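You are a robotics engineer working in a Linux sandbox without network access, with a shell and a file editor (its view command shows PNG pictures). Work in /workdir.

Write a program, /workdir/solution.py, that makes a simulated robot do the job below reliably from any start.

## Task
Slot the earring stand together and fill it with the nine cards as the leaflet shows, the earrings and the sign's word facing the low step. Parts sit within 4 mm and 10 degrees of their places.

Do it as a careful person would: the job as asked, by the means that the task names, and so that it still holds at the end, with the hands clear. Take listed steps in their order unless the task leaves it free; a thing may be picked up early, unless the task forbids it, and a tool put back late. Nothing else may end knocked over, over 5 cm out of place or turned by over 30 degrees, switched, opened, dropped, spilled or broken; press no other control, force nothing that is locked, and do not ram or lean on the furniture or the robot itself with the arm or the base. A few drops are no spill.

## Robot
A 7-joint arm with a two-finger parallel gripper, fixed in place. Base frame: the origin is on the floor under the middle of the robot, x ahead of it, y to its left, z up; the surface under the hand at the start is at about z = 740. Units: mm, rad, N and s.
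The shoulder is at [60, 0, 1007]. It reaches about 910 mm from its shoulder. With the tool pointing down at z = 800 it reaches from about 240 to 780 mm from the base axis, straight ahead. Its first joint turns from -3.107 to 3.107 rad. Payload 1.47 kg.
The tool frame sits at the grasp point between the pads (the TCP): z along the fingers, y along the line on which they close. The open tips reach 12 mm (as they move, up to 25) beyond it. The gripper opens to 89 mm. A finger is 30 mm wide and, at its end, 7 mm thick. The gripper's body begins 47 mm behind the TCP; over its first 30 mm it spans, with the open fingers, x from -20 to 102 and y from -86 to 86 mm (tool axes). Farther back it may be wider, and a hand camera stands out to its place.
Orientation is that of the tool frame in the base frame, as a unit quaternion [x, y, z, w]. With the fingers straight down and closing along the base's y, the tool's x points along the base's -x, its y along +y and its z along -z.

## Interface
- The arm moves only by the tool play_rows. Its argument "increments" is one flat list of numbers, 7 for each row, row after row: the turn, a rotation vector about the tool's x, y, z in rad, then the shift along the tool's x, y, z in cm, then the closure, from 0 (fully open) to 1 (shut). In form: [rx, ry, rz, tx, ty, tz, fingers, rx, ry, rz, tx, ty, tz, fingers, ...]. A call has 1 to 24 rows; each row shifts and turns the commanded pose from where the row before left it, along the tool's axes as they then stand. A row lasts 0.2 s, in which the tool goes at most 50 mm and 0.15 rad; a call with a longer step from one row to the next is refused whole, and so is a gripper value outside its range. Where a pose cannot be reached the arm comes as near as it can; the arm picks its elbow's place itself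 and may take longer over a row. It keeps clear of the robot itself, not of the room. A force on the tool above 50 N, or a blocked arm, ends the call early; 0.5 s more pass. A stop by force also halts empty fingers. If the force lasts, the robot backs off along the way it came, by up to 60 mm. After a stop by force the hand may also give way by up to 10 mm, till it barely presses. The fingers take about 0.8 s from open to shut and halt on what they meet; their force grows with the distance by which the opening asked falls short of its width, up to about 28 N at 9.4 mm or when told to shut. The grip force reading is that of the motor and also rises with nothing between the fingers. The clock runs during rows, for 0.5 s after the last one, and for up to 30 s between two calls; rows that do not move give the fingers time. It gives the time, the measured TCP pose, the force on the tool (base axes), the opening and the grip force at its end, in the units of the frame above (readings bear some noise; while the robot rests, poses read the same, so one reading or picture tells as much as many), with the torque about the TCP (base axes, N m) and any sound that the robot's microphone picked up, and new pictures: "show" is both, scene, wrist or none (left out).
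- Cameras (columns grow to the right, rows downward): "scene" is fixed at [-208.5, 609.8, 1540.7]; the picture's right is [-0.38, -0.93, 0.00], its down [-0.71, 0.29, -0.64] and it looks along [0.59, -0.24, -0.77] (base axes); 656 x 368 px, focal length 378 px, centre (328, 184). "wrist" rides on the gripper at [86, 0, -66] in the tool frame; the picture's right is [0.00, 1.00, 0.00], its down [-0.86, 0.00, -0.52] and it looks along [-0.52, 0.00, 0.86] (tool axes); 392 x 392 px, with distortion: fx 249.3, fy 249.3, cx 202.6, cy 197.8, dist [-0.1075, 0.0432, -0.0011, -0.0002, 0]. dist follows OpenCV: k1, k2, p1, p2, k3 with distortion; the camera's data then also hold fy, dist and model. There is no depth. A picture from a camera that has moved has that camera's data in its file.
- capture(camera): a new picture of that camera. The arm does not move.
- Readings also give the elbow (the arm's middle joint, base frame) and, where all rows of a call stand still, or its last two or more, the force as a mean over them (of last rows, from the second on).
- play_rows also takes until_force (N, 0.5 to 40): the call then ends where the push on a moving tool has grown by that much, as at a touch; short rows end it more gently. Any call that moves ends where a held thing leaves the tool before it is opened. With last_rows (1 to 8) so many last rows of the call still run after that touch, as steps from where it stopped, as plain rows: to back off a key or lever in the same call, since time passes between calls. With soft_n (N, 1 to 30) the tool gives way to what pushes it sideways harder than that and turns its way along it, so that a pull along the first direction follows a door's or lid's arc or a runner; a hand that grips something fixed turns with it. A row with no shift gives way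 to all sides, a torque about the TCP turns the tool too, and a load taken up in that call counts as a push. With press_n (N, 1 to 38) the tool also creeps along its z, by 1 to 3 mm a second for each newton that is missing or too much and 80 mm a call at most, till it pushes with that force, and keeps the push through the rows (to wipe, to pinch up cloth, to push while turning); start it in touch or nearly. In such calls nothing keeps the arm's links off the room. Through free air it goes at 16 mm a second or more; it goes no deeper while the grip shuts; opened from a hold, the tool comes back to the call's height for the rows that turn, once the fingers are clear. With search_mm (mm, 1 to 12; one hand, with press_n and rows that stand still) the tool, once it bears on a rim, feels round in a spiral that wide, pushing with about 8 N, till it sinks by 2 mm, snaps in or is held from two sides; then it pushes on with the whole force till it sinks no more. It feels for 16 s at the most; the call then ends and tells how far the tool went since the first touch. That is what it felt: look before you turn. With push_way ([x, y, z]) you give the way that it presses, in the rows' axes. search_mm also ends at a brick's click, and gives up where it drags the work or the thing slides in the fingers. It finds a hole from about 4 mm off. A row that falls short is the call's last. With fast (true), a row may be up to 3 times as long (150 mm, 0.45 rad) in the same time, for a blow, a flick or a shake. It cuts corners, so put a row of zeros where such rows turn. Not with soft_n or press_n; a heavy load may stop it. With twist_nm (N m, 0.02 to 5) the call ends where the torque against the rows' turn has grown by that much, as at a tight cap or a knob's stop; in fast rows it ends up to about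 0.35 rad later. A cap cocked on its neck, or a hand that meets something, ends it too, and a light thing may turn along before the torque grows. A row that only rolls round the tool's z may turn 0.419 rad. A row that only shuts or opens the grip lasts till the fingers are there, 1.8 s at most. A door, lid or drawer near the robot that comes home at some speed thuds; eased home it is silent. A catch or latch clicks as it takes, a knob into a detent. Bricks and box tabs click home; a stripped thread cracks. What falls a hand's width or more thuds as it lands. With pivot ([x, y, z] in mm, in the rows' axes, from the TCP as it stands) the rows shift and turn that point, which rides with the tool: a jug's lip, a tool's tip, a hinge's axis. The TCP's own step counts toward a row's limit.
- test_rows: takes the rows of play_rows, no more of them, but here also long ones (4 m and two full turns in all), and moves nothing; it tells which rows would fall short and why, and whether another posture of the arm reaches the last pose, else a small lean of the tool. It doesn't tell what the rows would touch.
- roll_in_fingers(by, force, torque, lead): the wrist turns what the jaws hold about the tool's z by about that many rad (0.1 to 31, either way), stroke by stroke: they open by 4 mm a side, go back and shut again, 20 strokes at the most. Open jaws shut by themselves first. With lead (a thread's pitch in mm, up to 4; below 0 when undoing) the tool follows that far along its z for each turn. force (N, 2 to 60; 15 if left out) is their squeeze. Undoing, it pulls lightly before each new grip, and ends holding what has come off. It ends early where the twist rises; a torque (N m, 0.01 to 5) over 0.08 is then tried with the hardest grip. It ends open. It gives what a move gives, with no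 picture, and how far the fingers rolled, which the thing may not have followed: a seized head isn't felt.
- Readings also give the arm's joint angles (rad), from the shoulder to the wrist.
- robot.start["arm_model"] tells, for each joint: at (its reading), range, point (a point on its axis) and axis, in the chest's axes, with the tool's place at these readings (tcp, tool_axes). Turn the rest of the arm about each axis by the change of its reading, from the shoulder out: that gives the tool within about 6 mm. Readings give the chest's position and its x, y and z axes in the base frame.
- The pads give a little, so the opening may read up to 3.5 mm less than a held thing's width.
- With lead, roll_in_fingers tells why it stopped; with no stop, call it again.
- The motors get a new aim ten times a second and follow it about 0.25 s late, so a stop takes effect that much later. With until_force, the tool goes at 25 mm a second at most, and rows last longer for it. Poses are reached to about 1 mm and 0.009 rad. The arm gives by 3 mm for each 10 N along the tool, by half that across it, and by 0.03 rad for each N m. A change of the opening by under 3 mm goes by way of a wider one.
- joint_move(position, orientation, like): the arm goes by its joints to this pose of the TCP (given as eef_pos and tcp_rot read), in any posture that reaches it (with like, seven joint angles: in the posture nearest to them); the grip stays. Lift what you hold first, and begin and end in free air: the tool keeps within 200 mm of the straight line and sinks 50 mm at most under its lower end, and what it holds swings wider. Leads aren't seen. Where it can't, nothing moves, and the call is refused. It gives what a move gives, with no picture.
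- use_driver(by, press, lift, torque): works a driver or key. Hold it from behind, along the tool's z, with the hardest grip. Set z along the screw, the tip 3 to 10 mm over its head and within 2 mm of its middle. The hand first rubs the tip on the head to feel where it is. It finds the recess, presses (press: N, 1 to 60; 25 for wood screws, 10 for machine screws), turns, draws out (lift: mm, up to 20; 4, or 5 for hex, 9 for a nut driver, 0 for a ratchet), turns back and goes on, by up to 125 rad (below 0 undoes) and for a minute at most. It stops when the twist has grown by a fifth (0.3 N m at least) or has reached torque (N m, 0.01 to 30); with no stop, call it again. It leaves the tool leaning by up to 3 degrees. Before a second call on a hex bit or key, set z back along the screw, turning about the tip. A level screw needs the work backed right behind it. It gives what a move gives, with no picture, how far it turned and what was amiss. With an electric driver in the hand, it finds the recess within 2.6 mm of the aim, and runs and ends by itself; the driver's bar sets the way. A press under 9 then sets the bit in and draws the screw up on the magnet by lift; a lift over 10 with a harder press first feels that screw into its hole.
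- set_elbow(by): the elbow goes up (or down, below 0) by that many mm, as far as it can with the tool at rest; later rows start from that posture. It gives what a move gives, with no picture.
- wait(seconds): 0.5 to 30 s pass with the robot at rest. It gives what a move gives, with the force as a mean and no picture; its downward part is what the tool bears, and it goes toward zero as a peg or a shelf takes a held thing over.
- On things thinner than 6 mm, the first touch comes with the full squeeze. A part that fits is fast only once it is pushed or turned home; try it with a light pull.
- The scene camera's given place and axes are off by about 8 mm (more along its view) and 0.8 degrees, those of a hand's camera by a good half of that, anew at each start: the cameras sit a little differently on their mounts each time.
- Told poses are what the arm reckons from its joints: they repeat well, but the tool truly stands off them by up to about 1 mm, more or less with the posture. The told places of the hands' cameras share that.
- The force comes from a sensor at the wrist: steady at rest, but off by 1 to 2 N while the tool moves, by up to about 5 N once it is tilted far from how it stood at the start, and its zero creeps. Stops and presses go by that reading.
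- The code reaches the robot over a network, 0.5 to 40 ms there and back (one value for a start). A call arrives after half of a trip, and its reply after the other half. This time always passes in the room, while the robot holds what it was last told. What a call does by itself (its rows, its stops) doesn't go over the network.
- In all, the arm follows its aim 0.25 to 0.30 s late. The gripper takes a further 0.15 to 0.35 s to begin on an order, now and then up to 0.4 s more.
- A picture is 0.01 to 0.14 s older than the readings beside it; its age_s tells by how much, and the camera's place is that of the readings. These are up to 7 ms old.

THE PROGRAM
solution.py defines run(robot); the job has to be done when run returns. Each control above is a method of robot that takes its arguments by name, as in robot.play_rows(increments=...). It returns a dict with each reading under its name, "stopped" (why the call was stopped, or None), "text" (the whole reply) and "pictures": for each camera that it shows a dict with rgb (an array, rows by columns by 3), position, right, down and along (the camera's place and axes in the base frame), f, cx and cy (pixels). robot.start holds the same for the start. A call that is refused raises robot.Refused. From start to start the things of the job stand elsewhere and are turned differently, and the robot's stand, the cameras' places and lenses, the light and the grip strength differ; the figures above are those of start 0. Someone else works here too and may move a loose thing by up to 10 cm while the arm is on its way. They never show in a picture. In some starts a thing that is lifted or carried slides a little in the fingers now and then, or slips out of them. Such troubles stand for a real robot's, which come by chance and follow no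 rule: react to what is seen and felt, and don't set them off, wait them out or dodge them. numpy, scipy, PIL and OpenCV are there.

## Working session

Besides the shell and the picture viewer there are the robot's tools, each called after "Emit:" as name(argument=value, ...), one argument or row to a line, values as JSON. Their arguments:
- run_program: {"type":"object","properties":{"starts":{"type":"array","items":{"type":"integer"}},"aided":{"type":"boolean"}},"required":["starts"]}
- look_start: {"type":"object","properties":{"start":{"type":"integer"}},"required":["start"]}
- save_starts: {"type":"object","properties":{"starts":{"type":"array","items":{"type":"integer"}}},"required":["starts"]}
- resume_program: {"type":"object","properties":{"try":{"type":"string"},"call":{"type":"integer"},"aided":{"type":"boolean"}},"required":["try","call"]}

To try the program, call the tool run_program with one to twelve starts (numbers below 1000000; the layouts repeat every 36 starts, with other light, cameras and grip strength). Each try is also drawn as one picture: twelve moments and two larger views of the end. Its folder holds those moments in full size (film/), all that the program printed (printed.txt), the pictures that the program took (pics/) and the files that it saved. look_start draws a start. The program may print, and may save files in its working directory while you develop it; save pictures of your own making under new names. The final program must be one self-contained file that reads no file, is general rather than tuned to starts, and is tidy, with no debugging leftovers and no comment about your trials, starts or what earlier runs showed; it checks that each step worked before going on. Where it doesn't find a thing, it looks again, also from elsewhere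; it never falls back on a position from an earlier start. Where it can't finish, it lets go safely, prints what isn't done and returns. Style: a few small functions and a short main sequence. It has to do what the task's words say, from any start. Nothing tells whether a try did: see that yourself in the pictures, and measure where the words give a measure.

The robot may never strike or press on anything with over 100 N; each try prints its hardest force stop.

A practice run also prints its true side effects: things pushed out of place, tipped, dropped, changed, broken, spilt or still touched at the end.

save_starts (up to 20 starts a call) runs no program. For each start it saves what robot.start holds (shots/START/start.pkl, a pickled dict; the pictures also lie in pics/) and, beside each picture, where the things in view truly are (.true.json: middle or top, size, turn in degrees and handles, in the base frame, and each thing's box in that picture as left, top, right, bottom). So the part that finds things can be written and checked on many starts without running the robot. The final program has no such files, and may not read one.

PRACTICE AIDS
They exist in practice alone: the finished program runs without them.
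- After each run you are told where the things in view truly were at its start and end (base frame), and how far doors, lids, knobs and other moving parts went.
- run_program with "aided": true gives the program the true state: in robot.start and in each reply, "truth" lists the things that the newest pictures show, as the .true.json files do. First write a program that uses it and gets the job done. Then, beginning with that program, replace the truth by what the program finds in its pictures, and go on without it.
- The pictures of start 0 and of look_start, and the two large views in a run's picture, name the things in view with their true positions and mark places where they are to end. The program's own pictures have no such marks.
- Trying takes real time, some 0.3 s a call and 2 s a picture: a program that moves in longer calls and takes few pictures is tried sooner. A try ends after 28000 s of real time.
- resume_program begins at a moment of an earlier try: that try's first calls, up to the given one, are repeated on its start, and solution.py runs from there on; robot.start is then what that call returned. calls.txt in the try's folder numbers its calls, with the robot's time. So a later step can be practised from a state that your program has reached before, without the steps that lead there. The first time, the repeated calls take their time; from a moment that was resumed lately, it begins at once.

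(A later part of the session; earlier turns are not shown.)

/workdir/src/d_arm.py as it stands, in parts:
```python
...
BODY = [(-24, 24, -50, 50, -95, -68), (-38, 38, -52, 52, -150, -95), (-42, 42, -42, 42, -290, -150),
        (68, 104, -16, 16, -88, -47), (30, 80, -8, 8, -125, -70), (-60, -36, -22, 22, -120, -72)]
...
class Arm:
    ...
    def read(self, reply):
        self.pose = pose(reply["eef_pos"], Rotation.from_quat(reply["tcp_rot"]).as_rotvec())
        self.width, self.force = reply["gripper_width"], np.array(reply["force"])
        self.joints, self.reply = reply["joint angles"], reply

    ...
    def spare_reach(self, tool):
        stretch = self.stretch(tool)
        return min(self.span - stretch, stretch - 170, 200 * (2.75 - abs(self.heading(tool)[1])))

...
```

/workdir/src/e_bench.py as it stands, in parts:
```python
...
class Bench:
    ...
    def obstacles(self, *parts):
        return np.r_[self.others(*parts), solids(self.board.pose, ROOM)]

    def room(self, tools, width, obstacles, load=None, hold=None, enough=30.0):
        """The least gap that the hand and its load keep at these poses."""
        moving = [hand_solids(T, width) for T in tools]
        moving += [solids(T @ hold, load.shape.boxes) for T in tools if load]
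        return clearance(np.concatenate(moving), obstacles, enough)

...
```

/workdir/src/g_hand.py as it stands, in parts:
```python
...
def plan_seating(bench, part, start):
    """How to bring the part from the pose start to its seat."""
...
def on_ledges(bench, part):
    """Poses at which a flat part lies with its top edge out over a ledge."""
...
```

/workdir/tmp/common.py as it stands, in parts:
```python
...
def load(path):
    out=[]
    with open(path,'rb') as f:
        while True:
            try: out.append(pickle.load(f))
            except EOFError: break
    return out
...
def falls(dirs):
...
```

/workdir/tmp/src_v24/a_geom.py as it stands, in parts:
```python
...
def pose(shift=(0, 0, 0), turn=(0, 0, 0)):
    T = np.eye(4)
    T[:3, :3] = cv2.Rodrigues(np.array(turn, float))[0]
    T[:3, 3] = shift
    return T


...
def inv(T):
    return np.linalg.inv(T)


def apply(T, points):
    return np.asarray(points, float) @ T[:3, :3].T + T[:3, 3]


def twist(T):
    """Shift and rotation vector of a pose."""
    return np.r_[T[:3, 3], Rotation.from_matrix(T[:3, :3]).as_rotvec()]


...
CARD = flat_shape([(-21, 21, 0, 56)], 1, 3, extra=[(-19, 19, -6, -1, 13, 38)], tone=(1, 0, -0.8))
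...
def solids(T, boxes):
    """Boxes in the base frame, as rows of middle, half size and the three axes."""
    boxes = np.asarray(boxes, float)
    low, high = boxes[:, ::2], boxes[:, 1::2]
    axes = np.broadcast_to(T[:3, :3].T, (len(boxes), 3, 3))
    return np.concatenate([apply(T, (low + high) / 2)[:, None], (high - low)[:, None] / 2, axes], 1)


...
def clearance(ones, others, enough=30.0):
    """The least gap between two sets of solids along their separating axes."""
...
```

```bash
cd /workdir && cat src/d_arm.py src/e_bench.py src/f_survey.py; cat tmp/dbg.py
```

```text
# ---------------------------------------------------------------- moving

DOWN = turned(x=np.pi)
OPEN = 89.0
BODY = [(-24, 24, -50, 50, -95, -68), (-38, 38, -52, 52, -150, -95), (-42, 42, -42, 42, -290, -150),
        (68, 104, -16, 16, -88, -47), (30, 80, -8, 8, -125, -70), (-60, -36, -22, 22, -120, -72)]


def hand_solids(tool, width):
    return solids(tool, np.r_[finger_boxes(width), BODY])


class Arm:
    """The robot, with a running estimate of its commanded pose (the aim)."""

    def __init__(self, robot):
        self.robot, self.closure, self.mount = robot, 0.0, np.eye(4)
        model = robot.start["arm_model"]
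        joints = np.array(model["point"])
        self.shoulder = joints[1] + robot.start["chest position"]
        self.span = np.linalg.norm(joints[3] - joints[1]) + np.linalg.norm(joints[5] - joints[3])
        wrist, axis = model["tcp"] - joints[5], np.array(model["axis"][6])
        self.wrist_back, self.wrist_aside = wrist @ axis, np.linalg.norm(np.cross(wrist, axis))
        self.read(robot.start)
        self.aim, self.doubt = self.pose, 100 * self.SCATTER

    SCATTER = np.diag([0.35] * 3 + [0.003] * 3) ** 2

    def read(self, reply):
        self.pose = pose(reply["eef_pos"], Rotation.from_quat(reply["tcp_rot"]).as_rotvec())
        self.width, self.force = reply["gripper_width"], np.array(reply["force"])
        self.joints, self.reply = reply["joint angles"], reply

    def track(self, goal):
        """Carry the aim on to the goal, and correct it by the measured pose."""
        back = inv(goal) @ self.aim
        carry = np.kron(np.eye(2), back[:3, :3])
        carry[:3, 3:] = np.cross(back[:3, 3], back[:3, :3].T).T
        self.doubt = carry @ self.doubt @ carry.T + 0.02 * self.SCATTER
        miss = twist(inv(goal) @ self.pose)
        total = self.doubt + self.SCATTER * (1 + self.force @ self.force)
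        if self.reply["stopped"] or miss @ inv(total) @ miss > 60:
            self.aim, self.doubt = self.pose, 25 * self.SCATTER
        else:
            gain = self.doubt @ inv(total)
            self.aim, self.doubt = goal @ untwist(gain @ miss), self.doubt - gain @ self.doubt

    def play(self, path, **options):
        """Go through the poses, one row each. False if the arm was stopped or fell short."""
        for first in range(0, len(path), 24):
            poses = [self.aim] + path[first:first + 24]
            steps = [twist(inv(a) @ b) for a, b in zip(poses, poses[1:])]
            rows = [float(v) for s in steps for v in (*s[3:], *s[:3] / 10, self.closure)]
            self.read(self.robot.play_rows(increments=rows, **options))
            self.track(poses[-1])
            miss = twist(inv(poses[-1]) @ self.aim)
            if self.reply["stopped"] or np.linalg.norm(miss[:3]) > 8 or np.linalg.norm(miss[3:]) > 0.025:
                return False
        return True

    def heading(self, tool):
        """The tool's bearing from the shoulder, and how far the camera's side is turned from it."""
        out = tool[:2, 3] - self.shoulder[:2]
        bearing = np.arctan2(out[1], out[0])
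        return bearing, wrap(np.arctan2(tool[1, 0] + tool[0, 1], tool[0, 0] - tool[1, 1]) - bearing)

    def line(self, start, goal, step):
        """Poses along a straight line that turn the way the last joint allows."""
        h0, h1 = (sum(self.heading(T)) for T in (start, goal))
        upright = turned(z=-h0) @ start
        lean = twist(inv(upright) @ turned(z=-h1) @ goal)[3:]
        shift = goal[:3, 3] - start[:3, 3]
        count = int(max(np.linalg.norm(shift) / step, (abs(h1 - h0) + np.linalg.norm(lean)) / 0.12)) + 1
        path = []
        for s in np.arange(1, count + 1) / count:
            path.append(turned(z=h0 + s * (h1 - h0)) @ upright @ pose(turn=s * lean))
            path[-1][:3, 3] = start[:3, 3] + s * shift
        return path

    def move(self, goal, step=15.0, **options):
        return self.play(self.line(self.aim, goal, step) + [goal], **options)

    def untwine(self, goal):
        """Reach the goal with the elbow on top; it drifts aside in the course of the rows."""
        bearing, turn = self.heading(goal)
        try:
            self.read(self.robot.joint_move(position=goal[:3, 3].tolist(),
                                            orientation=Rotation.from_matrix(goal[:3, :3]).as_quat().tolist(),
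                                            like=[bearing, 0.3, 0, 1.7, 0, 1.1, -turn]))
        except self.robot.Refused:
            return
        self.aim, self.doubt = self.pose, 25 * self.SCATTER

    def grip(self, width):
        closure = float(np.clip(1 - width / OPEN, 0, 1))
        if closure != self.closure:
            self.closure = closure
            self.play([self.aim] * 5)

    def stretch(self, tool):
        """The distance from the shoulder to the wrist at this pose."""
        axis = tool[:3, 2]
        out = tool[:3, 3] - self.wrist_back * axis - self.shoulder
        return np.hypot(out @ axis, np.linalg.norm(np.cross(out, axis)) - self.wrist_aside)

    def spare_reach(self, tool):
        stretch = self.stretch(tool)
        return min(self.span - stretch, stretch - 170, 200 * (2.75 - abs(self.heading(tool)[1])))

    def within_reach(self, tool):
        """The pose, drawn toward or pushed from the shoulder as far as is needed."""
        for _ in range(40):
            stretch = self.stretch(tool)
            excess = stretch - np.clip(stretch, 190, self.span - 12)
            if abs(excess) < 0.1:
                break
            tool = pose(np.r_[-excess * unit(tool[:2, 3] - self.shoulder[:2]), 0]) @ tool
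        return tool

    def look(self):
        picture = self.robot.capture(camera="wrist")["pictures"]["wrist"]
        return View(picture, self.mount, self.pose, self.width)


# ---------------------------------------------------------------- the bench

NUDGED = (2, 2, 0.7, 0.002, 0.002, 0.012)
SEEN = 0.5
# The table, and the room behind the board where the leaflet stands.
ROOM = [(-900, 900, -221, 600, -200, -BOARD_THICKNESS), (-380, 380, 190, 500, -12, 60),
        (-380, 380, 225, 500, 60, 150), (-380, 380, 270, 500, 150, 270)]


class Bench:
    """What is known of the board and the parts, and the ways to move among them."""

    def __init__(self, robot):
        self.arm = Arm(robot)
        self.board, self.base = Part("board", BOARD), Part("base", BASE, np.eye(4))
        self.sides = [Part(f"{name} side", SIDE, pose((x, 0, 0), (0, 0, np.pi / 2)), [self.base])
                      for name, x in (("left", -SIDE_X), ("right", SIDE_X))]
        self.rails = [Part(f"{name} rail", RAIL, pose((0, y, z + 3)), self.sides)
                      for name, (y, z) in zip(("low", "middle", "top"), SEATS)]
        self.cards = [Part(name, CARD, rail.place @ pose((x, 0, 0)), [rail])
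                      for rail, row in zip(self.rails, LEAFLET) for name, x in zip(row[::-1], CARD_X[::-1])]
        self.sign = Part("sign", SIGN, pose((0, POST_NOTCH[0], POST_NOTCH[1] - 8)), self.sides)
        self.parts = [self.board, self.base, *self.sides, *self.rails, *self.cards, self.sign]
        self.base.seated = True
        self.held = self.grip = self.hold = self.origin = self.mat = None
        self.random = np.random.default_rng(0)

    def others(self, *parts):
        if self.held:
            self.held.pose = self.arm.pose @ self.hold
        return solids_of([p for p in self.parts if p not in parts])

    def obstacles(self, *parts):
        return np.r_[self.others(*parts), solids(self.board.pose, ROOM)]

    def room(self, tools, width, obstacles, load=None, hold=None, enough=30.0):
        """The least gap that the hand and its load keep at these poses."""
        moving = [hand_solids(T, width) for T in tools]
        moving += [solids(T @ hold, load.shape.boxes) for T in tools if load]
        return clearance(np.concatenate(moving), obstacles, enough)

    def route(self, goal, step):
        """The poses on the way to the goal: up, across and down, as high as the things need."""
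        arm, obstacles, routes = self.arm, self.obstacles(self.held), []
        gap = 10 if not self.held else 24 if self.held.shape is SIDE else 14
        for lift in (0, 12, 25, 40, 60, 85, 120, 160, 200, 240):
            top = max(arm.aim[2, 3], goal[2, 3]) + lift
            first, last = (arm.within_reach(raised(T, top - T[2, 3])) for T in (arm.aim, goal))
            legs = [[arm.line(arm.aim, first, s), [arm.within_reach(T) for T in arm.line(first, last, s)],
                     arm.line(last, goal, s)] for s in (10, step)]
            up, across, down = (self.room(leg, arm.width, obstacles, self.held, self.hold, gap) for leg in legs[0])
            routes.append((across + 2 * min(up, down, 3) - lift / 25, sum((leg + leg[-1:] for leg in legs[1]), [])))
            if across >= gap and min(up, down) >= 3:
                break
        return max(routes, key=lambda route: route[0])[1]

    def untwine(self):
        """Go up into free air and back to the usual posture. A flipped wrist swings wide in that."""
        arm, obstacles = self.arm, self.obstacles(self.held)
        gap = 150 if abs(arm.joints[4]) > 1.5 else 55
        for lift in range(0, 330, 30):
            above = arm.within_reach(raised(arm.aim, lift))
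            if self.room([above], arm.width, obstacles, self.held, self.hold, gap) >= gap:
                break
        arm.move(above, 30)
        arm.untwine(above)

    def travel(self, goal):
        arm = self.arm
        for again in (False, True):
            if again or abs(arm.joints[2]) > 0.7 or abs(arm.joints[4]) > 1.8:
                self.untwine()
            arrived = arm.play(self.route(goal, 25 if self.held else 35) + [goal])
            if self.held and arm.width < 1:
                raise Trouble("it slipped out")
            if arrived:
                return
            if arm.reply["stopped"]:
                break
        raise Trouble("the arm was stopped on its way")

    def over(self, x, y, z, heading, pitch):
        """A tool pose in the board's frame; the camera is on the side that heading (degrees) gives."""
        return self.board.pose @ pose((x, y, z), (0, 0, np.radians(heading))) @ DOWN @ turned(y=pitch)

    def look_from(self, tool):
        self.travel(self.arm.within_reach(tool))
        return self.arm.look()

    def look_at(self, point, toward, distance):
        """A picture of the point, taken from that direction."""
        arm, obstacles, options = self.arm, self.obstacles(self.held), []
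        lean = pose(point, Rotation.align_vectors([toward], [(0, 0, 1)])[0].as_rotvec())
        for back, angle in itertools.product((0, 50, 100, 150), np.arange(16) * np.pi / 8):
            eye = lean @ pose((0, 0, distance + back), (0, 0, angle))
            wanted = eye @ DOWN @ turned(y=0.42) @ pose((-86, 0, 66))
            tool = arm.within_reach(wanted)
            cost = (back / 100 + np.linalg.norm(tool - wanted) / 100 + np.arccos(-tool[2, 2])
                    + 0.1 * abs(arm.heading(tool)[1] - arm.heading(arm.aim)[1]))
            gap = self.room([tool], arm.width, obstacles, self.held, self.hold)
            options.append((cost + 30 - gap + max(-arm.spare_reach(tool), 0), tool))
        return self.look_from(min(options, key=lambda option: option[0])[1])

    def refit(self, part, views, sigma, pivot=(0, 0, 0)):
        """Correct a part's pose if the pictures show it about there."""
        T, score = fit(part.shape, part.pose, views, self.others(part), sigma, pivot)
        if score > SEEN:
            part.pose = T
        return score > SEEN

    def places(self, views, measure, size, height, extent, count, blocks):
        """Level poses at which the pictures show a patch of that colour and size."""
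        frame = raised(self.board.pose, height)
        values = ground_map(views, frame, extent, 4, lambda v: measure(*log_colours(v, self.mat)), blocks)
        headings = np.radians(np.arange(-90, 90, 2))
        return [frame @ T for T in best_places(values, extent, 4, patch(*size), np.hypot(*size) / 2 + 20,
                                               headings, count)]


# ---------------------------------------------------------------- finding the parts

WORK_AREA = (-440, 500, -260, 190)


def lay_out(bench, board):
    """Expect the parts in the board's holders."""
    bench.board.pose = board
    bench.sign.pose = board @ pose((*SIGN_HOLDER, 0))
    for side, (x, y) in zip(bench.sides, SIDE_HOLDERS):
        side.pose = board @ pose((x, y, 14), (0, 0, np.pi / 2))
    for card, (x, y) in zip(bench.cards, CARD_HOLDERS):
        card.pose = board @ pose((x, y + 0.4, 6), (0.14, 0, 0))


def find_board(bench):
    scene = View(bench.arm.robot.start["pictures"]["scene"])
    for x, guess in itertools.product((20, -60, 100), board_guesses([scene], TABLE + BOARD_THICKNESS)):
        lay_out(bench, guess)
        view = bench.look_from(bench.over(x, -30, 260, 180, 0.3))
        bench.mat = mat_colour(view, guess)
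        place, = bench.places([view], walnut, (220, 160), 18, (-270, 270, -220, 200), 1, solids_of([]))
        T, score = fit(BASE, place, [view], solids_of([]), (5, 5, 8, 0.012, 0.012, 0.025))
        if score > SEEN:
            bench.base.pose = raised(levelled(T), place[2, 3] - T[2, 3])
            lay_out(bench, raised(bench.base.pose, -18))
            return view
    raise Trouble("the board was not found")


def find_mount(bench, views):
    """Work out how the camera really sits on the hand, from its pictures of the board and the base."""
    sightings = []
    for view, part in itertools.product(views, (bench.board, bench.base)):
        blocks = bench.others(part, bench.board)
        T, score = fit(part.shape, part.pose, [view], blocks, (8, 8, 8, 0.012, 0.012, 0.015))
        sightings += [(part, view, T, blocks)] * int(score > 0.55)
    mount, (board, bench.base.pose) = calibrate(sightings, [bench.board, bench.base])
    lay_out(bench, board)
    for view in views:
        view.pose = view.told @ mount
    bench.arm.mount = mount @ centring(views)
    note("mount", (twist(mount) * K).round(2), (twist(bench.arm.mount) * K).round(2), len(sightings))


def name_cards(bench, above):
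    fronts = [bench.look_from(bench.over(-250, y - 20, 105, 255, -0.2)) for y in (-150, -95, -40)]
    for card in bench.cards:
        bench.refit(card, [above] + fronts, (1, 1, 1, 0.04, 0.005, 0.01))
    table = [[likeness(other.name, card.pose, [fronts[i // 3]], bench.mat, bench.others(card))
              for i, card in enumerate(bench.cards)] for other in bench.cards]
    poses = [bench.cards[i].pose for i in linear_sum_assignment(table, maximize=True)[1]]
    note("cards", linear_sum_assignment(table, maximize=True)[1], np.max(table, 1).round(2))
    for card, T in zip(bench.cards, poses):
        card.pose = T


def upper_face(T):
    """The quarter turns about its x that bring a lying part's frame nearest to upright."""
    return int(np.rint(np.arctan2(-T[2, 1], T[2, 2]) / (np.pi / 2))) % 4


def settled(bench, T):
    """A rail that lies well within the mat lies flat on it."""
    x, y, z = apply(inv(bench.board.pose), T[:3, 3])
    face = turned(x=upper_face(T) * np.pi / 2)
    if abs(x) < 350 and abs(y + 25) < 145 and z < 15 and abs(T[2, 0]) < 0.04:
        return levelled(T @ face) @ inv(face)
    return T


def fit_rail(bench, guess, views, blocks):
    rolls = [guess @ turned(x=roll) for roll in np.arange(8) * np.pi / 4]
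    T, score = best_fit(RAIL, rolls, views, blocks, (8, 3, 5, 0.15, 0.03, 0.025))
    return settled(bench, T), score


def walnut_share(bench, T, views, blocks):
    """How much of a rail's length at T shows walnut; nothing if other things fill that place."""
    if clearance(solids(T, RAIL.boxes), blocks) < -5:
        return 0.0
    strip = ground_map(views, raised(T @ turned(x=upper_face(T) * np.pi / 2), 4), (-90, 91, -6, 7), 12,
                       lambda view: walnut(*log_colours(view, bench.mat)), blocks)
    return np.sum(strip > 0.15) / max(np.sum(strip >= 0), 8)


def find_rails(bench, views, heights=(12,)):
    """Give the rails whose place isn't known the likeliest places in the pictures."""
    for rail in [rail for rail in bench.rails if rail.pose is None]:
        blocks = bench.others()
        places = [raised(T, -5) for height in heights
                  for T in bench.places(views, walnut, (200, 24), height, WORK_AREA, 2, blocks)]
        found = [fit_rail(bench, T, views, blocks) for T in places
                 if clearance(solids(T, RAIL.boxes), solids_of(bench.rails)) > -8]
        found = [(score * walnut_share(bench, T, views, blocks), T) for T, score in found]
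        merit, T = max(found, key=lambda f: f[0], default=(0, None))
        note("rail", round(merit, 2))
        rail.pose = T if merit > 0.25 else None


def inspect_rail(bench, rail):
    """Look at a rail from both of its sides to see which way up it lies."""
    across = levelled(rail.pose)[:3, 1]
    bench.arm.grip(OPEN)
    views = [bench.look_at(rail.pose[:3, 3], (0, 0, 1) + side * across, 210) for side in (0.45, -0.45)]
    T, score = fit_rail(bench, rail.pose, views, bench.others(rail))
    note("inspect", round(score, 2), (twist(inv(rail.pose) @ T) * K).round(1), upper_face(T))
    rail.pose = T if score > SEEN and walnut_share(bench, T, views, bench.others(rail)) > 0.8 else None


def see_stand(bench, view, guesses, sigma):
    """Move the base and what is seated on it to where the picture shows them."""
    stand = [part for part in bench.parts if part.seated]
    frame = [part for part in stand if part.shape is not CARD]
    T, score = best_fit(joined(frame), guesses, [view], bench.others(*frame), sigma)
    if score > 0.45:
        moved = T @ inv(bench.base.pose)
        for part in stand:
            part.pose = moved @ part.pose
    return score > 0.45


def find_stand(bench):
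    """Search for a base that is no longer where it was."""
    for stop in [(20, -40, 330, 180, 0.4), (0, -80, 330, 90, 0.3), (100, -40, 330, 150, 0.3)]:
        view = bench.look_from(bench.over(*stop))
        places = bench.places([view], walnut, (220, 160), 18, (-270, 270, -220, 200), 3, solids_of([]))
        places = [T @ turned(z=np.pi * (T[:3, 0] @ bench.base.pose[:3, 0] < 0)) for T in places]
        if see_stand(bench, view, places + [levelled(bench.base.pose)], (8, 8, 1, 0.002, 0.002, 0.05)):
            return
    raise Trouble("the stand was not found")


def survey(bench):
    bench.arm.grip(0)
    views = [find_board(bench)]
    for stop in [(270, -40, 260, 180, 0.5), (330, -80, 260, 110, 0.4), (0, -50, 140, 90, 0.15),
                 (40, -20, 130, 180, 0.5), (-60, -20, 130, 180, -0.25), (-230, -80, 200, 180, 0.4)]:
        views.append(bench.look_from(bench.over(*stop)))
    find_mount(bench, views)
    bench.arm.grip(OPEN)
    name_cards(bench, views[-1])
    bench.refit(bench.sign, views, (8, 1, 0.5, 0.01, 0.003, 0.01))
    for side in bench.sides:
        bench.refit(side, views, (1, 1, 0.5, 0.01, 0.005, 0.01))
    find_rails(bench, views[:3])


TINTS = {CARD: white, SIDE: birch, SIGN: green}


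def sight(bench, part, view):
    """A view with the worth of its pixels in the search for a part, and the depths of what is known."""
    board = bench.board.pose
    ground = (-354, 354, -174, 124, -12, 0.1) if part.shape is SIDE else (-900, 900, -222, 175, -20, -11.9)
    alike = [other for other in bench.parts if other.shape is part.shape] + [bench.board] * (part.shape is SIDE)
    depths = view.depths(np.r_[bench.others(part), solids(board, ROOM[:1]), view.fingers])
    unlike = view.depths(np.r_[bench.others(*alike), solids(board, [ground])])
    telling = cv2.erode(np.float32((unlike <= depths) & (depths < FAR)), np.ones((5, 5)))
    tint = TINTS[part.shape](*log_colours(view, bench.mat))
    return view, np.minimum(1.6 * tint - 0.6, telling).astype(np.float32), depths


def right_way_round(bench, part, T, views):
    """Of the poses that give a card or the sign the same outline, the one that matches its face."""
    blocks, over = bench.others(part), pose((0, 0, part.shape.corners[:, 2].max()), (np.pi, 0, 0))
    poses = [T @ flip @ turned(z=angle) for flip in (np.eye(4), over) for angle in (0, np.pi)]
    if part.shape is SIGN:
        T, _ = best_fit(SIGN, poses[::2], views, blocks, (0.5, 0.5, 0.5, 0.01, 0.003, 0.003))
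        return max((T, T @ turned(z=np.pi)), key=lambda P: lettering(SIGN, P, views, bench.mat, blocks))
    matches = [likeness(part.name, P, views, bench.mat, blocks) for P in poses]
    note("matches", np.round(matches, 2), np.round([lettering(CARD, P, views, bench.mat, blocks) for P in poses], 2))
    part.face_seen = max(matches) > 0.3
    if not part.face_seen:
        return max(poses, key=lambda P: P[2, 1])
    return poses[np.argmax([match * (1 + 3 * lettering(CARD, P, views, bench.mat, blocks)) for match, P in zip(matches, poses)])]


def spot(bench, part, views):
    """The pose at which the pictures show a flat part, or None."""
    shape, sights = part.shape, [sight(bench, part, view) for view in views]
    starts, _ = likely_points(sights, bench.random)
    guesses = [cover(shape, sights, starts, bench.random) for _ in range(6 if shape is SIDE else 3)]
    T, score = best_fit(shape, guesses, views, bench.others(part), np.r_[1, 1, 1, 0.8 / shape.levers] * (1 if shape is CARD else 2.5), shape.middle)
    note("spot", part.name, round(score, 2), (twist(inv(bench.board.pose) @ T) * K).round())
    if score < (0.33 if shape is SIGN else SEEN):
        return None
    return T if shape is SIDE else right_way_round(bench, part, T, views)


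def inspect(bench, part, point):
    """Look closely from several sides to see just how a part lies near that point."""
    if part.shape is RAIL:
        return inspect_rail(bench, part)
    bench.arm.grip(OPEN)
    views = [bench.look_at(point, bench.board.pose[:3, :3] @ toward, 170 if part.shape is CARD else 270)
             for toward in ((0, 0.3, 1), (-0.5, -0.3, 1), (0.4, -0.55, 1))]
    part.pose = spot(bench, part, views)


def find_again(bench, part):
    """Search for a part that is not where it was expected."""
    bench.arm.grip(OPEN)
    near = bench.base.pose[:3, 3] if part.last_seen is None else part.last_seen[:3, 3]
    x, y, _ = apply(inv(bench.board.pose), near)
    views = [bench.look_from(bench.over(*stop))
             for stop in [(x, y - 90, 230, 240, 0), (x + 30, y - 20, 260, 180, 0.45)]]
    for stop in [(x, y - 60, 260, 90, 0.45), (20, -40, 280, 180, 0.4), (280, -60, 260, 150, 0.45),
                 (-230, -60, 260, 180, 0.45)]:
        views.append(bench.look_from(bench.over(*stop)))
        if part.shape is RAIL:
            find_rails(bench, views, (12, 30, 55, 85, 120))
        else:
            points, votes = likely_points([sight(bench, part, view) for view in views], bench.random)
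            note("votes", round(votes, 2), apply(inv(bench.board.pose), points[0]).round())
            if votes > 0.3:
                inspect(bench, part, points[0])
        if part.pose is not None:
            return
    raise Stuck("it was not found")




import pickle as _pickle
K = np.array([1, 1, 1, 57.3, 57.3, 57.3])
_notes = None
def note(*a):
    print(_rec.n, *a, file=_notes, flush=True)
class _Rec:
    def __init__(s, r):
        s._r = r; s.start = r.start; s.Refused = r.Refused; s._f = open('log.pkl', 'wb'); _pickle.dump(('start', {}, r.start), s._f); s.n = 0
        s.fits = open('fits.pkl', 'wb')
    def __getattr__(s, name):
        def call(**kw):
            try:
                out = getattr(s._r, name)(**kw)
            except s.Refused as e:
                note('   # REFUSED', name, e); s.n += 1; _pickle.dump((name, kw, {'refused': str(e)}), s._f); raise
            s.n += 1
            _pickle.dump((name, kw, out), s._f); s._f.flush(); s.last = out
            extra = [l for l in out['text'].split('\n') if l.split(':')[0] not in ('time','eef_pos','tcp_rot','force','moment','gripper_width','gripper_force','joint angles','elbow','chest position','chest axes',"joints allow a turn about the tool's z of",'taken','mean force')]
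            extra = [l[:110] for l in extra if 'as much as was asked' not in l]
            if extra: note('   #', name, out.get('time'), extra)
            if name == 'capture' and out.get('truth') and _bench.held:
                p = _bench.held; T = _bench.arm.pose @ _bench.hold; c = apply(T, (p.shape.corners.min(0) + p.shape.corners.max(0)) / 2)
                key = p.name if p.shape is CARD else p.name.split()[-1]
                x = min([x for x in out['truth'] if key in x['name']], key=lambda x: np.linalg.norm(x['centre'] - c), default=None)
                if x: note('  held truth', p.name, (T[:3, :3].T @ (x['centre'] - c)).round(1), x['tilt'], round(np.degrees(np.arccos(min(T[2, 2], 1))), 1))
            return out
        return call
_names = {id(SIDE_FOOT): 'SIDE', id(BASE): 'BASE', id(SIDE): 'SIDE', id(RAIL): 'RAIL', id(SIGN): 'SIGN', id(CARD): 'CARD', id(BOARD): 'BOARD'}
_fit = fit
def fit(shape, guess, views, blocks, sigma, pivot=(0, 0, 0), *a, **k):
    import sys
    T, score = _fit(shape, guess, views, blocks, sigma, pivot, *a, **k)
    f = sys._getframe(1); who = f.f_code.co_name
    while who in ('refit', '<listcomp>', '<genexpr>', 'best_fit'): f = f.f_back; who = f.f_code.co_name
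    nm = _names.get(id(shape), 'STAND')
    _pickle.dump(dict(n=_rec.n, who=who, shape=nm, geom=(shape.edges, shape.boxes) if nm == 'STAND' else None, guess=guess, T=T, score=score, views=[(v.call, v.pose) for v in views], blocks=blocks.astype('f4'), sigma=sigma, pivot=pivot, mat=_bench.mat, board=_bench.board.pose), _rec.fits); _rec.fits.flush()
    if who not in ('find_mount', 'fit_rail', 'name_cards', 'check_seat', 'survey', 'see_hold', 'spot', 'looks_seated'):
        note('  fit', who, nm, round(score, 2), (twist(inv(guess @ pose(pivot)) @ T @ pose(pivot)) * K).round(1))
    return T, score
_look = Arm.look
def _look2(self):
    v = _look(self); v.call = _rec.n; return v
Arm.look = _look2
_binit = Bench.__init__
def _binit2(self, robot):
    global _bench
    _binit(self, robot); _bench = self
Bench.__init__ = _binit2
_tinit = Trouble.__init__
Trouble.__init__ = lambda s, *a: (note('TROUBLE', *a), _tinit(s, *a))[1]
def _saving(fn):
    def wrapped(bench, part, *a):
        b = bench
        if not b.held: _pickle.dump(dict(n=_rec.n, name=part.name, at=fn.__name__, mount=b.arm.mount, scene=getattr(b, 'scene_mount', None), mat=b.mat, closure=b.arm.closure, parts=[(p.pose, p.seated, p.last_seen, p.face_seen) for p in b.parts]), _states); _states.flush()
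        return fn(bench, part, *a)
    return wrapped
put_in, pick = _saving(put_in), _saving(pick)
_run = run
def run(robot):
    global _rec, _notes, _states
    _states = open('states.pkl', 'wb')
    np.set_printoptions(suppress=True, linewidth=200)
    _notes = open('notes.txt', 'w')
    _rec = _Rec(robot)
    _run(_rec)
```

```bash
cd /workdir && cut -c1-170 runs/025_start46/notes.txt | grep -v '  fit' | head -40; cat tmp/t18.py; cat tmp/common.py; cat tmp/resume.py; cat tmp/x6.py; cat tmp/sum.sh
```

```text
7 votes 3.0 [-70. -38.  75.]
14 spot red disc 0.72 [-69. -19.  88. 128.  -0.   0.]
14 matches [0.   0.75 0.78 0.  ] [ 0.   -0.1   0.24  0.  ]
14 move red disc 1.67 2.0 10 [221. -79.  15.  -2.  98. -71.]
22 shut 15.1 [-1.4 -2.6  4.7]
23 gripped red disc 7.2 [ 0.5  0.  -0.1] 27.7 1.67 11
38 spot red disc 0.83 [ 266. -111.    2.  -85.  -36.   35.]
38 matches [0.61 0.   0.   0.67] [-0.1   0.    0.    0.24]
38 TROUBLE there is no room to grip it
exec(open('tmp/common.py').read())
F=pickle.load(open('tmp/fallen.pkl','rb'))
def desc(b,p,r):
    c,g,goal=r
    if not g: return '   -   '
    tool=inv(b.board.pose)@p.pose@g.at
    return f'{c:.2f} t{g.thickness:.0f} s{np.linalg.norm(twist(inv(g.at)@g.taken)[3:]):.2f} o{g.opening:.0f} z{tool[:3,2].round(1)} e{g.retreat.round()[::2]}'
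for f in falls(sorted(glob.glob('runs/01[56]_*'))):
    if f['tag'] not in F: continue
    b,p=f['bench'],f['part']; p.pose=F[f['tag']]; p.face_seen=p.shape is not CARD or p.pose[2,1]<0; t=time.time()
    a=plan_seating(b,p,p.pose); t1=time.time(); m=plan_move(b,p)
    print(f['tag'],p.name,'| seat',desc(b,p,a),'| move',desc(b,p,m),m[1] and apply(inv(b.board.pose)@m[2],p.shape.middle).round(),'%.0f %.0fs'%(t1-t,time.time()-t1))
import pickle,time,json,glob,sys,os
exec(''.join(open(f).read() for f in sorted(glob.glob('/workdir/src/[a-y]_*.py'))))
np.set_printoptions(suppress=True,linewidth=200)
def true_board(s):
    t=json.load(open(f'/workdir/shots/{s%36}/pics/000_scene.true.json'))['things']
    sg=[x for x in t if 'sign' in x['name']][0]
    R=turned(z=np.radians(sg['yaw']))
    return pose(np.array(sg['centre'])-apply(R,[-240,65,21]))@R

def load(path):
    out=[]
    with open(path,'rb') as f:
        while True:
            try: out.append(pickle.load(f))
            except EOFError: break
    return out
def views_of(L,mount=np.eye(4)):
    out=[]
    for i,(n,k,r) in enumerate(L):
        if 'eef_pos' in r: last=r
        if r.get('pictures') and 'wrist' in r['pictures']:
            T=pose(last['eef_pos'],Rotation.from_quat(last['tcp_rot']).as_rotvec())
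            v=View(r['pictures']['wrist'],mount,T,last['gripper_width']); v.tool=T; v.call=i; v.truth=r.get('truth'); v.width=last['gripper_width']; out.append(v)
    return out
def draw(v,items,sc=1.7,blocks=None,flip=True):
    im=cv2.resize(v.rgb[...,::-1].astype('u1'),None,fx=sc,fy=sc,interpolation=cv2.INTER_CUBIC)
    for it in items:
        shape,T=it[:2]; col=it[2] if len(it)>2 else (0,0,255)
        bl=np.concatenate([np.zeros((0,5,3))]+[solids(o[1],o[0].boxes) for o in items if o is not it]) if blocks is None else blocks
        for u in Trace(v,shape,T,bl,2).uv: cv2.circle(im,tuple(np.rint(((u+.5)*sc-.5)*16).astype(int)),12,col,-1,cv2.LINE_AA,4)
    return np.ascontiguousarray(im[::-1,::-1]) if flip else im
def sheet(ims,nc,path='tmp/v.png'):
    ims=list(ims)
    while len(ims)%nc: ims.append(ims[0]*0)
    cv2.imwrite(path,np.vstack([np.hstack(ims[i:i+nc]) for i in range(0,len(ims),nc)]))
SH={'BASE':BASE,'SIDE':SIDE,'RAIL':RAIL,'SIGN':SIGN,'CARD':CARD,'BOARD':BOARD}
_cache={}
def run_data(d):
    if d not in _cache:
        _cache.clear()
        L=load(f'{d}/log.pkl'); F=load(f'{d}/fits.pkl')
        for f in F:
            f['sh']=SH.get(f['shape']) or Shape([f['geom'][0]],f['geom'][1])
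        _cache[d]=(L,F)
    return _cache[d]
def view_at(L,i,P=None):
    last=[r for n,k,r in L[:i+1] if 'eef_pos' in r][-1]
    T=pose(last['eef_pos'],Rotation.from_quat(last['tcp_rot']).as_rotvec())
    v=View(L[i][2]['pictures']['wrist'],np.eye(4),T,last['gripper_width']); v.tool=T; v.call=i; v.truth=L[i][2].get('truth'); v.width=last['gripper_width']
    if P is not None: v.pose=P
    return v
import re
def note(*a):
    if VERBOSE: print('   ',*a)
VERBOSE=False
K = np.array([1, 1, 1, 57.3, 57.3, 57.3])
class FakeRobot:
    def __init__(s,start): s.start=start
def bench_at(d,L,statefile):
    st=pickle.load(open(statefile,'rb')); b=Bench(FakeRobot(L[0][2])); b.arm.mount=st['mount']; b.mat=st['mat']
    for p,(T,seated,last) in zip(b.parts,st['parts']): p.pose,p.seated,p.last_seen=T,seated,last
    b.arm.read([r for n,k,r in L[:st['n']+1] if 'eef_pos' in r][-1]); b.arm.aim=b.arm.pose
    return b,st['n']
def falls(dirs):
    for d in dirs:
        L=load(d+'/log.pkl')
        for l in open(d+'/notes.txt'):
            m=re.match(r'(\d+) FALLEN (.*?) \[(.*?)\] (\S+) (\S+) (\[.*\])',l)
            if not m: continue
            n=int(m[1]); sf=[f for f in glob.glob(f'{d}/state_*_{m[2].replace(" ","_")}.pkl')]
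            sf=max(sf,key=lambda f:int(f.split('state_')[1].split('_')[0]))
            b,n0=bench_at(d,L,sf); part=[p for p in b.parts if p.name==m[2]][0]
            if part.pose is not None: part.last_seen,part.pose=part.pose,None
            V=views_of(L,b.arm.mount)
            yield dict(tag=f'{d.split("start")[1]}:{n0}',bench=b,part=part,far=[v for v in V if v.call<=n][-2:],near=[v for v in V if v.call>n][:3],centre=np.array(eval(m[6])),yaw=float(m[4]),tilt=float(m[5]),dir=d,n=n0)
# usage: resume.py tag script  -> builds solution.py that restores the bench state of that moment
import sys,glob,pickle,base64
s,n=sys.argv[1].split(':'); f=sorted(glob.glob(f'runs/*_start{s}/state_{n}_*.pkl'))[0]
st=pickle.load(open(f,'rb')); st['name']=f.split(f'state_{n}_')[1][:-4].replace('_',' ')
F=pickle.load(open('tmp/fallen.pkl','rb')); st['fallen']={}
for g in glob.glob(f.split('state_')[0]+'state_*'):
    k,nm=g.split('state_')[1][:-4].split('_',1)
    if int(k)<=int(n) and f'{s}:{k}' in F: st['fallen'][nm.replace('_',' ')]=F[f'{s}:{k}']
src=''.join(open(x).read() for x in sorted(glob.glob('src/*.py')))
src+=f'''
import pickle as _pk, base64 as _b64
def restore(robot):
    st = _pk.loads(_b64.b64decode({base64.b64encode(pickle.dumps(st))!r}))
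    robot.start = dict(robot.start); robot.start.setdefault('arm_model', {pickle.load(open(f.split('state_')[0]+'log.pkl','rb'))[2]['arm_model']!r})
    b = Bench(robot); b.arm.mount, b.mat, b.arm.closure = st['mount'], st['mat'], st['closure']
    for p, (T, seated, last) in zip(b.parts, st['parts']): p.pose, p.seated, p.last_seen = st['fallen'].get(p.name, T), seated, last if last is not None else T if p.name == st['name'] else None
    return b, [p for p in b.parts if p.name == st['name']][0]
'''+open(sys.argv[2]).read()+open('tmp/dbg.py').read()
open('solution.py','w').write(src); print(f.split('/')[1],n,st['name'])
def run(robot):
    bench, part = restore(robot)
    part.pose = None
    place(bench, part)
    print(part.name, 'seated' if part.seated else 'NOT seated')
# short summary of the runs given
for d in "$@"; do echo "== $d"; grep -E "TROUBLE|#" $d/notes.txt | grep -v "push on the tool" | cut -c1-170 | head -8
grep "inserted" $d/notes.txt | awk '{for(i=1;i<=NF;i++) if($i ~ /\)$/) {v=$(i+1)}; if (v>2.2) print}' | cut -c1-100 | head -6
grep " hold " $d/notes.txt | awk '$6>$5+0.1' | cut -c1-100 | head -4
grep " check " $d/notes.txt | sed 's/\[/ /' | awk '{for(i=1;i<=NF;i++) if($i ~ /^0\.[0-9]+$/) {v=$i; break}; if (v<0.53) print}' | cut -c1-100 | head -4
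done
```

```bash
cd /workdir && nproc && export OMP_NUM_THREADS=1 && time python tmp/t18.py 2>&1 | cut -c1-210
```

```text
2
44:101 yellow disc | seat    -    | move 0.48 t2 s0.20 o12 z[-0.   1.  -0.2] e[ 0. 40.] [237. -95.  20.] 0 0s
44:126 teal disc | seat    -    | move    -    None 0 4s
44:188 teal drop | seat    -    | move 2.25 t2 s1.00 o22 z[ 0.4 -0.1 -0.9] e[ 0. 40.] [  -5. -125.   20.] 0 4s
44:253 yellow bar | seat    -    | move 2.21 t2 s1.00 o22 z[-0.7 -0.  -0.8] e[40.  0.] [249. -99.  15.] 0 4s
44:275 sign | seat    -    | move    -    None 2 7s
46:103 yellow disc | seat    -    | move 0.81 t2 s0.20 o11 z[0. 1. 0.] e[  0. -40.] [ 240. -100.   20.] 0 1s
46:142 red disc | seat    -    | move 1.77 t2 s0.85 o18 z[ 0.6  0.1 -0.8] e[-40.  -0.] [241. -99.  15.] 0 6s
46:178 yellow drop | seat    -    | move 0.47 t2 s0.20 o12 z[-0.1  1.  -0.2] e[40.  0.] [241. -99.  15.] 0 2s
46:217 teal bar | seat    -    | move 0.86 t2 s0.85 o21 z[ 0.   0.1 -1. ] e[ 0. 40.] [ 240. -100.   20.] 0 0s
46:274 sign | seat 0.66 t4 s0.00 o24 z[-0.4 -0.  -0.9] e[ 0. 52.] | move 0.67 t4 s0.00 o24 z[-0.4 -0.  -0.9] e[ 0. 52.] [ 245. -107.   15.] 0 0s
48:126 teal disc | seat 3.32 t2 s1.00 o18 z[-0.   0.2 -1. ] e[ 0. 40.] | move 3.32 t2 s1.00 o18 z[-0.   0.2 -1. ] e[ 0. 40.] [ 240. -100.   20.] 0 6s
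48:152 red disc | seat    -    | move 1.69 t2 s1.00 o26 z[ 0.4 -0.3 -0.9] e[-40.  -0.] [  -4. -126.   15.] 0 5s
48:179 red drop | seat    -    | move 0.83 t2 s0.00 o10 z[-0.1  0.9 -0.4] e[ 0. 40.] [ 240. -100.   20.] 0 0s
48:206 yellow drop | seat    -    | move    -    None 0 6s
48:288 sign | seat    -    | move 0.98 t4 s1.00 o29 z[ 0.  -0.1 -1. ] e[  0. -52.] [251. -95.  24.] 1 7s
57:147 red drop | seat    -    | move 0.59 t2 s0.40 o14 z[-0.  -0.5 -0.9] e[ 0. 40.] [250. -90.  20.] 0 0s
57:231 red bar | seat    -    | move 1.70 t2 s1.00 o18 z[ 0. -0. -1.] e[-40.  -0.] [ 245. -101.   15.] 0 5s
57:270 sign | seat 0.23 t4 s0.00 o24 z[-0.1 -0.  -1. ] e[ 0. 52.] | move 0.24 t4 s0.00 o24 z[-0.1 -0.  -1. ] e[ 0. 52.] [ 245. -107.   15.] 0 0s
58:33 left side | seat    -    | move 0.32 t72 s0.00 o86 z[-0. -0. -1.] e[0. 0.] [  5. -53.  21.] 0 0s
59:110 left side | seat    -    | move 0.48 t6 s0.00 o26 z[ 0.   1.  -0.2] e[  0. -66.] [ 29. -14.  67.] 0 0s
62:50 right side | seat    -    | move 0.17 t72 s0.00 o86 z[ 0.   0.2 -1. ] e[0. 0.] [  5. -54.  21.] 0 0s
63:33 left side | seat    -    | move 0.11 t72 s0.00 o86 z[-0. -0. -1.] e[0. 0.] [  4. -53.  20.] 0 0s
real	1m11.229s
user	1m8.877s
sys	0m0.893s
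```

```bash
cd /workdir && export OMP_NUM_THREADS=1 && cat > tmp/t21.py <<'EOF'
exec(open('tmp/common.py').read())
F=pickle.load(open('tmp/fallen.pkl','rb'))
seen=set()
for f in falls(sorted(glob.glob('runs/015_*'))):
    b,p=f['bench'],f['part']
    key=(f['tag'].split(':')[0],p.shape is CARD)
    if key in seen: continue
    seen.add(key)
    p.pose=b.board.pose@pose((245,-95,1),(-np.pi/2,0,0)); p.face_seen=True
    print(f['tag'],p.name,'shoulder',apply(inv(b.board.pose),b.arm.shoulder).round())
    for T in on_ledges(b,p):
        c,g,goal=plan_seating(b,p,T)
        s=f"   {apply(inv(b.board.pose)@T,p.shape.middle).round()} {c:.2f}"
        if g:
            tools=[T@x for x in (g.above,g.at,*g.lifts[-1:])]; ob=b.obstacles(p)
            s+=f" own {g.cost:.2f} slope {np.linalg.norm(twist(inv(g.at)@g.taken)[3:]):.2f} open {g.opening:.1f} gaps {[round(b.room([t],g.opening,ob),1) for t in tools]} body {[round(clearance(solids(t,BODY),ob),1) for t in tools]} spare {[round(b.arm.spare_reach(t)) for t in tools]}"
        print(s)
EOF
time python tmp/t21.py
```

```text
44:101 yellow disc shoulder [ 148. -523.  254.]
   [   0. -165.    1.] 3.86 own 1.23 slope 1.00 open 21.8 gaps [np.float64(22.2), np.float64(0.1), 30.0] body [30.0, 30.0, 30.0] spare [21, 33, 47]
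   [ 245. -165.    1.] 4.00
   [ 130. -165.    1.] 4.00
   [345. -75.   1.] 1.61 own 1.27 slope 1.00 open 17.9 gaps [np.float64(22.4), np.float64(2.2), 30.0] body [30.0, 30.0, 30.0] spare [133, 142, 157]
   [ 20. -65.  19.] 0.81 own 0.67 slope 0.55 open 15.9 gaps [np.float64(17.9), np.float64(2.7), np.float64(5.3)] body [30.0, np.float64(23.4), 30.0] spare [37, 65, 59]
44:275 sign shoulder [ 148. -523.  254.]
   [   0. -166.    2.] 2.21 own 1.57 slope 1.00 open 21.6 gaps [np.float64(22.5), np.float64(2.3), np.float64(25.7)] body [30.0, 30.0, 30.0] spare [8, 22, 31]
   [ 245. -166.    2.] 3.95 own 1.45 slope 1.00 open 25.5 gaps [np.float64(21.6), np.float64(0.3), np.float64(23.7)] body [30.0, 30.0, 30.0] spare [18, 27, 37]
   [ 130. -166.    2.] 4.00
   [346. -75.   2.] 1.47 own 1.27 slope 1.00 open 21.6 gaps [np.float64(22.5), np.float64(2.3), np.float64(25.7)] body [30.0, 30.0, 30.0] spare [134, 143, 154]
46:103 yellow disc shoulder [ 196. -574.  254.]
   [  -0. -165.    1.] 1.71 own 1.27 slope 1.00 open 17.9 gaps [np.float64(22.4), np.float64(2.2), 30.0] body [30.0, 30.0, 30.0] spare [65, 79, 93]
   [ 245. -165.    1.] 2.11 own 1.27 slope 1.00 open 17.9 gaps [np.float64(22.4), np.float64(2.2), 30.0] body [30.0, 30.0, 30.0] spare [5, 24, 38]
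   [ 130. -165.    1.] 2.05 own 1.27 slope 1.00 open 17.9 gaps [np.float64(22.4), np.float64(2.2), 30.0] body [30.0, 30.0, 30.0] spare [9, 27, 41]
   [345. -75.   1.] 1.61 own 1.27 slope 1.00 open 17.9 gaps [np.float64(22.4), np.float64(2.2), 30.0] body [30.0, 30.0, 30.0] spare [123, 130, 143]
   [ 21. -66.  19.] 0.90 own 0.76 slope 0.70 open 18.2 gaps [np.float64(22.3), np.float64(3.6), np.float64(6.6)] body [30.0, 30.0, 30.0] spare [101, 126, 127]
46:274 sign shoulder [ 196. -574.  254.]
   [  -0. -166.    2.] 1.63 own 1.27 slope 1.00 open 21.6 gaps [np.float64(22.5), np.float64(2.3), np.float64(25.7)] body [30.0, 30.0, 30.0] spare [66, 80, 90]
   [ 245. -166.    2.] 1.95 own 1.27 slope 1.00 open 21.6 gaps [np.float64(22.5), np.float64(2.3), np.float64(25.7)] body [30.0, 30.0, 30.0] spare [6, 25, 34]
   [ 130. -166.    2.] 1.89 own 1.27 slope 1.00 open 21.6 gaps [np.float64(22.5), np.float64(2.3), np.float64(25.7)] body [30.0, 30.0, 30.0] spare [10, 28, 38]
   [346. -75.   2.] 1.54 own 1.27 slope 1.00 open 21.6 gaps [np.float64(22.5), np.float64(2.3), np.float64(25.7)] body [30.0, 30.0, 30.0] spare [124, 131, 141]
48:126 teal disc shoulder [  48. -524.  253.]
   [  -0. -165.    1.] 4.00
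   [ 245. -165.    1.] 1.70 own 1.27 slope 1.00 open 17.9 gaps [np.float64(22.4), np.float64(2.2), 30.0] body [30.0, 30.0, 30.0] spare [28, 41, 54]
   [ 130. -165.    1.] 4.00
   [345. -75.   1.] 1.61 own 1.27 slope 1.00 open 17.9 gaps [np.float64(22.4), np.float64(2.2), 30.0] body [30.0, 30.0, 30.0] spare [62, 72, 89]
   [ 20. -66.  19.] 0.99 own 0.84 slope 0.55 open 14.3 gaps [np.float64(16.9), np.float64(3.1), np.float64(8.1)] body [30.0, np.float64(22.4), 30.0] spare [33, 59, 48]
48:288 sign shoulder [  48. -524.  253.]
   [  -0. -166.    2.] 4.00
   [ 245. -166.    2.] 1.56 own 1.27 slope 1.00 open 21.6 gaps [np.float64(22.5), np.float64(2.3), np.float64(25.7)] body [30.0, 30.0, 30.0] spare [29, 42, 51]
   [ 130. -166.    2.] 3.98 own 1.65 slope 1.00 open 25.5 gaps [np.float64(20.4), np.float64(0.3), np.float64(23.7)] body [30.0, 30.0, 30.0] spare [42, 46, 56]
   [346. -75.   2.] 1.47 own 1.27 slope 1.00 open 21.6 gaps [np.float64(22.5), np.float64(2.3), np.float64(25.7)] body [30.0, 30.0, 30.0] spare [63, 73, 86]
57:147 red drop shoulder [ 197. -523.  254.]
   [   0. -165.    1.] 1.70 own 1.27 slope 1.00 open 17.9 gaps [np.float64(22.4), np.float64(2.2), 30.0] body [30.0, 30.0, 30.0] spare [27, 40, 53]
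   [ 245. -165.    1.] 4.00
   [ 130. -165.    1.] 4.00
   [345. -75.   1.] 1.61 own 1.27 slope 1.00 open 17.9 gaps [np.float64(22.4), np.float64(2.2), 30.0] body [30.0, 30.0, 30.0] spare [165, 173, 186]
   [ 20. -65.  19.] 0.97 own 0.84 slope 0.55 open 14.3 gaps [np.float64(16.9), np.float64(3.1), np.float64(8.2)] body [30.0, np.float64(24.4), 30.0] spare [54, 78, 73]
57:270 sign shoulder [ 197. -523.  254.]
   [   0. -166.    2.] 1.57 own 1.27 slope 1.00 open 21.6 gaps [np.float64(22.5), np.float64(2.3), np.float64(25.7)] body [30.0, 30.0, 30.0] spare [28, 41, 50]
   [ 245. -166.    2.] 4.00
   [ 130. -166.    2.] 3.97 own 1.65 slope 1.00 open 25.5 gaps [np.float64(20.4), np.float64(0.3), np.float64(23.7)] body [30.0, 30.0, 30.0] spare [31, 36, 46]
   [346. -75.   2.] 1.47 own 1.27 slope 1.00 open 21.6 gaps [np.float64(22.5), np.float64(2.3), np.float64(25.7)] body [30.0, 30.0, 30.0] spare [165, 173, 184]
real	0m18.666s
user	0m18.008s
sys	0m0.636s
```

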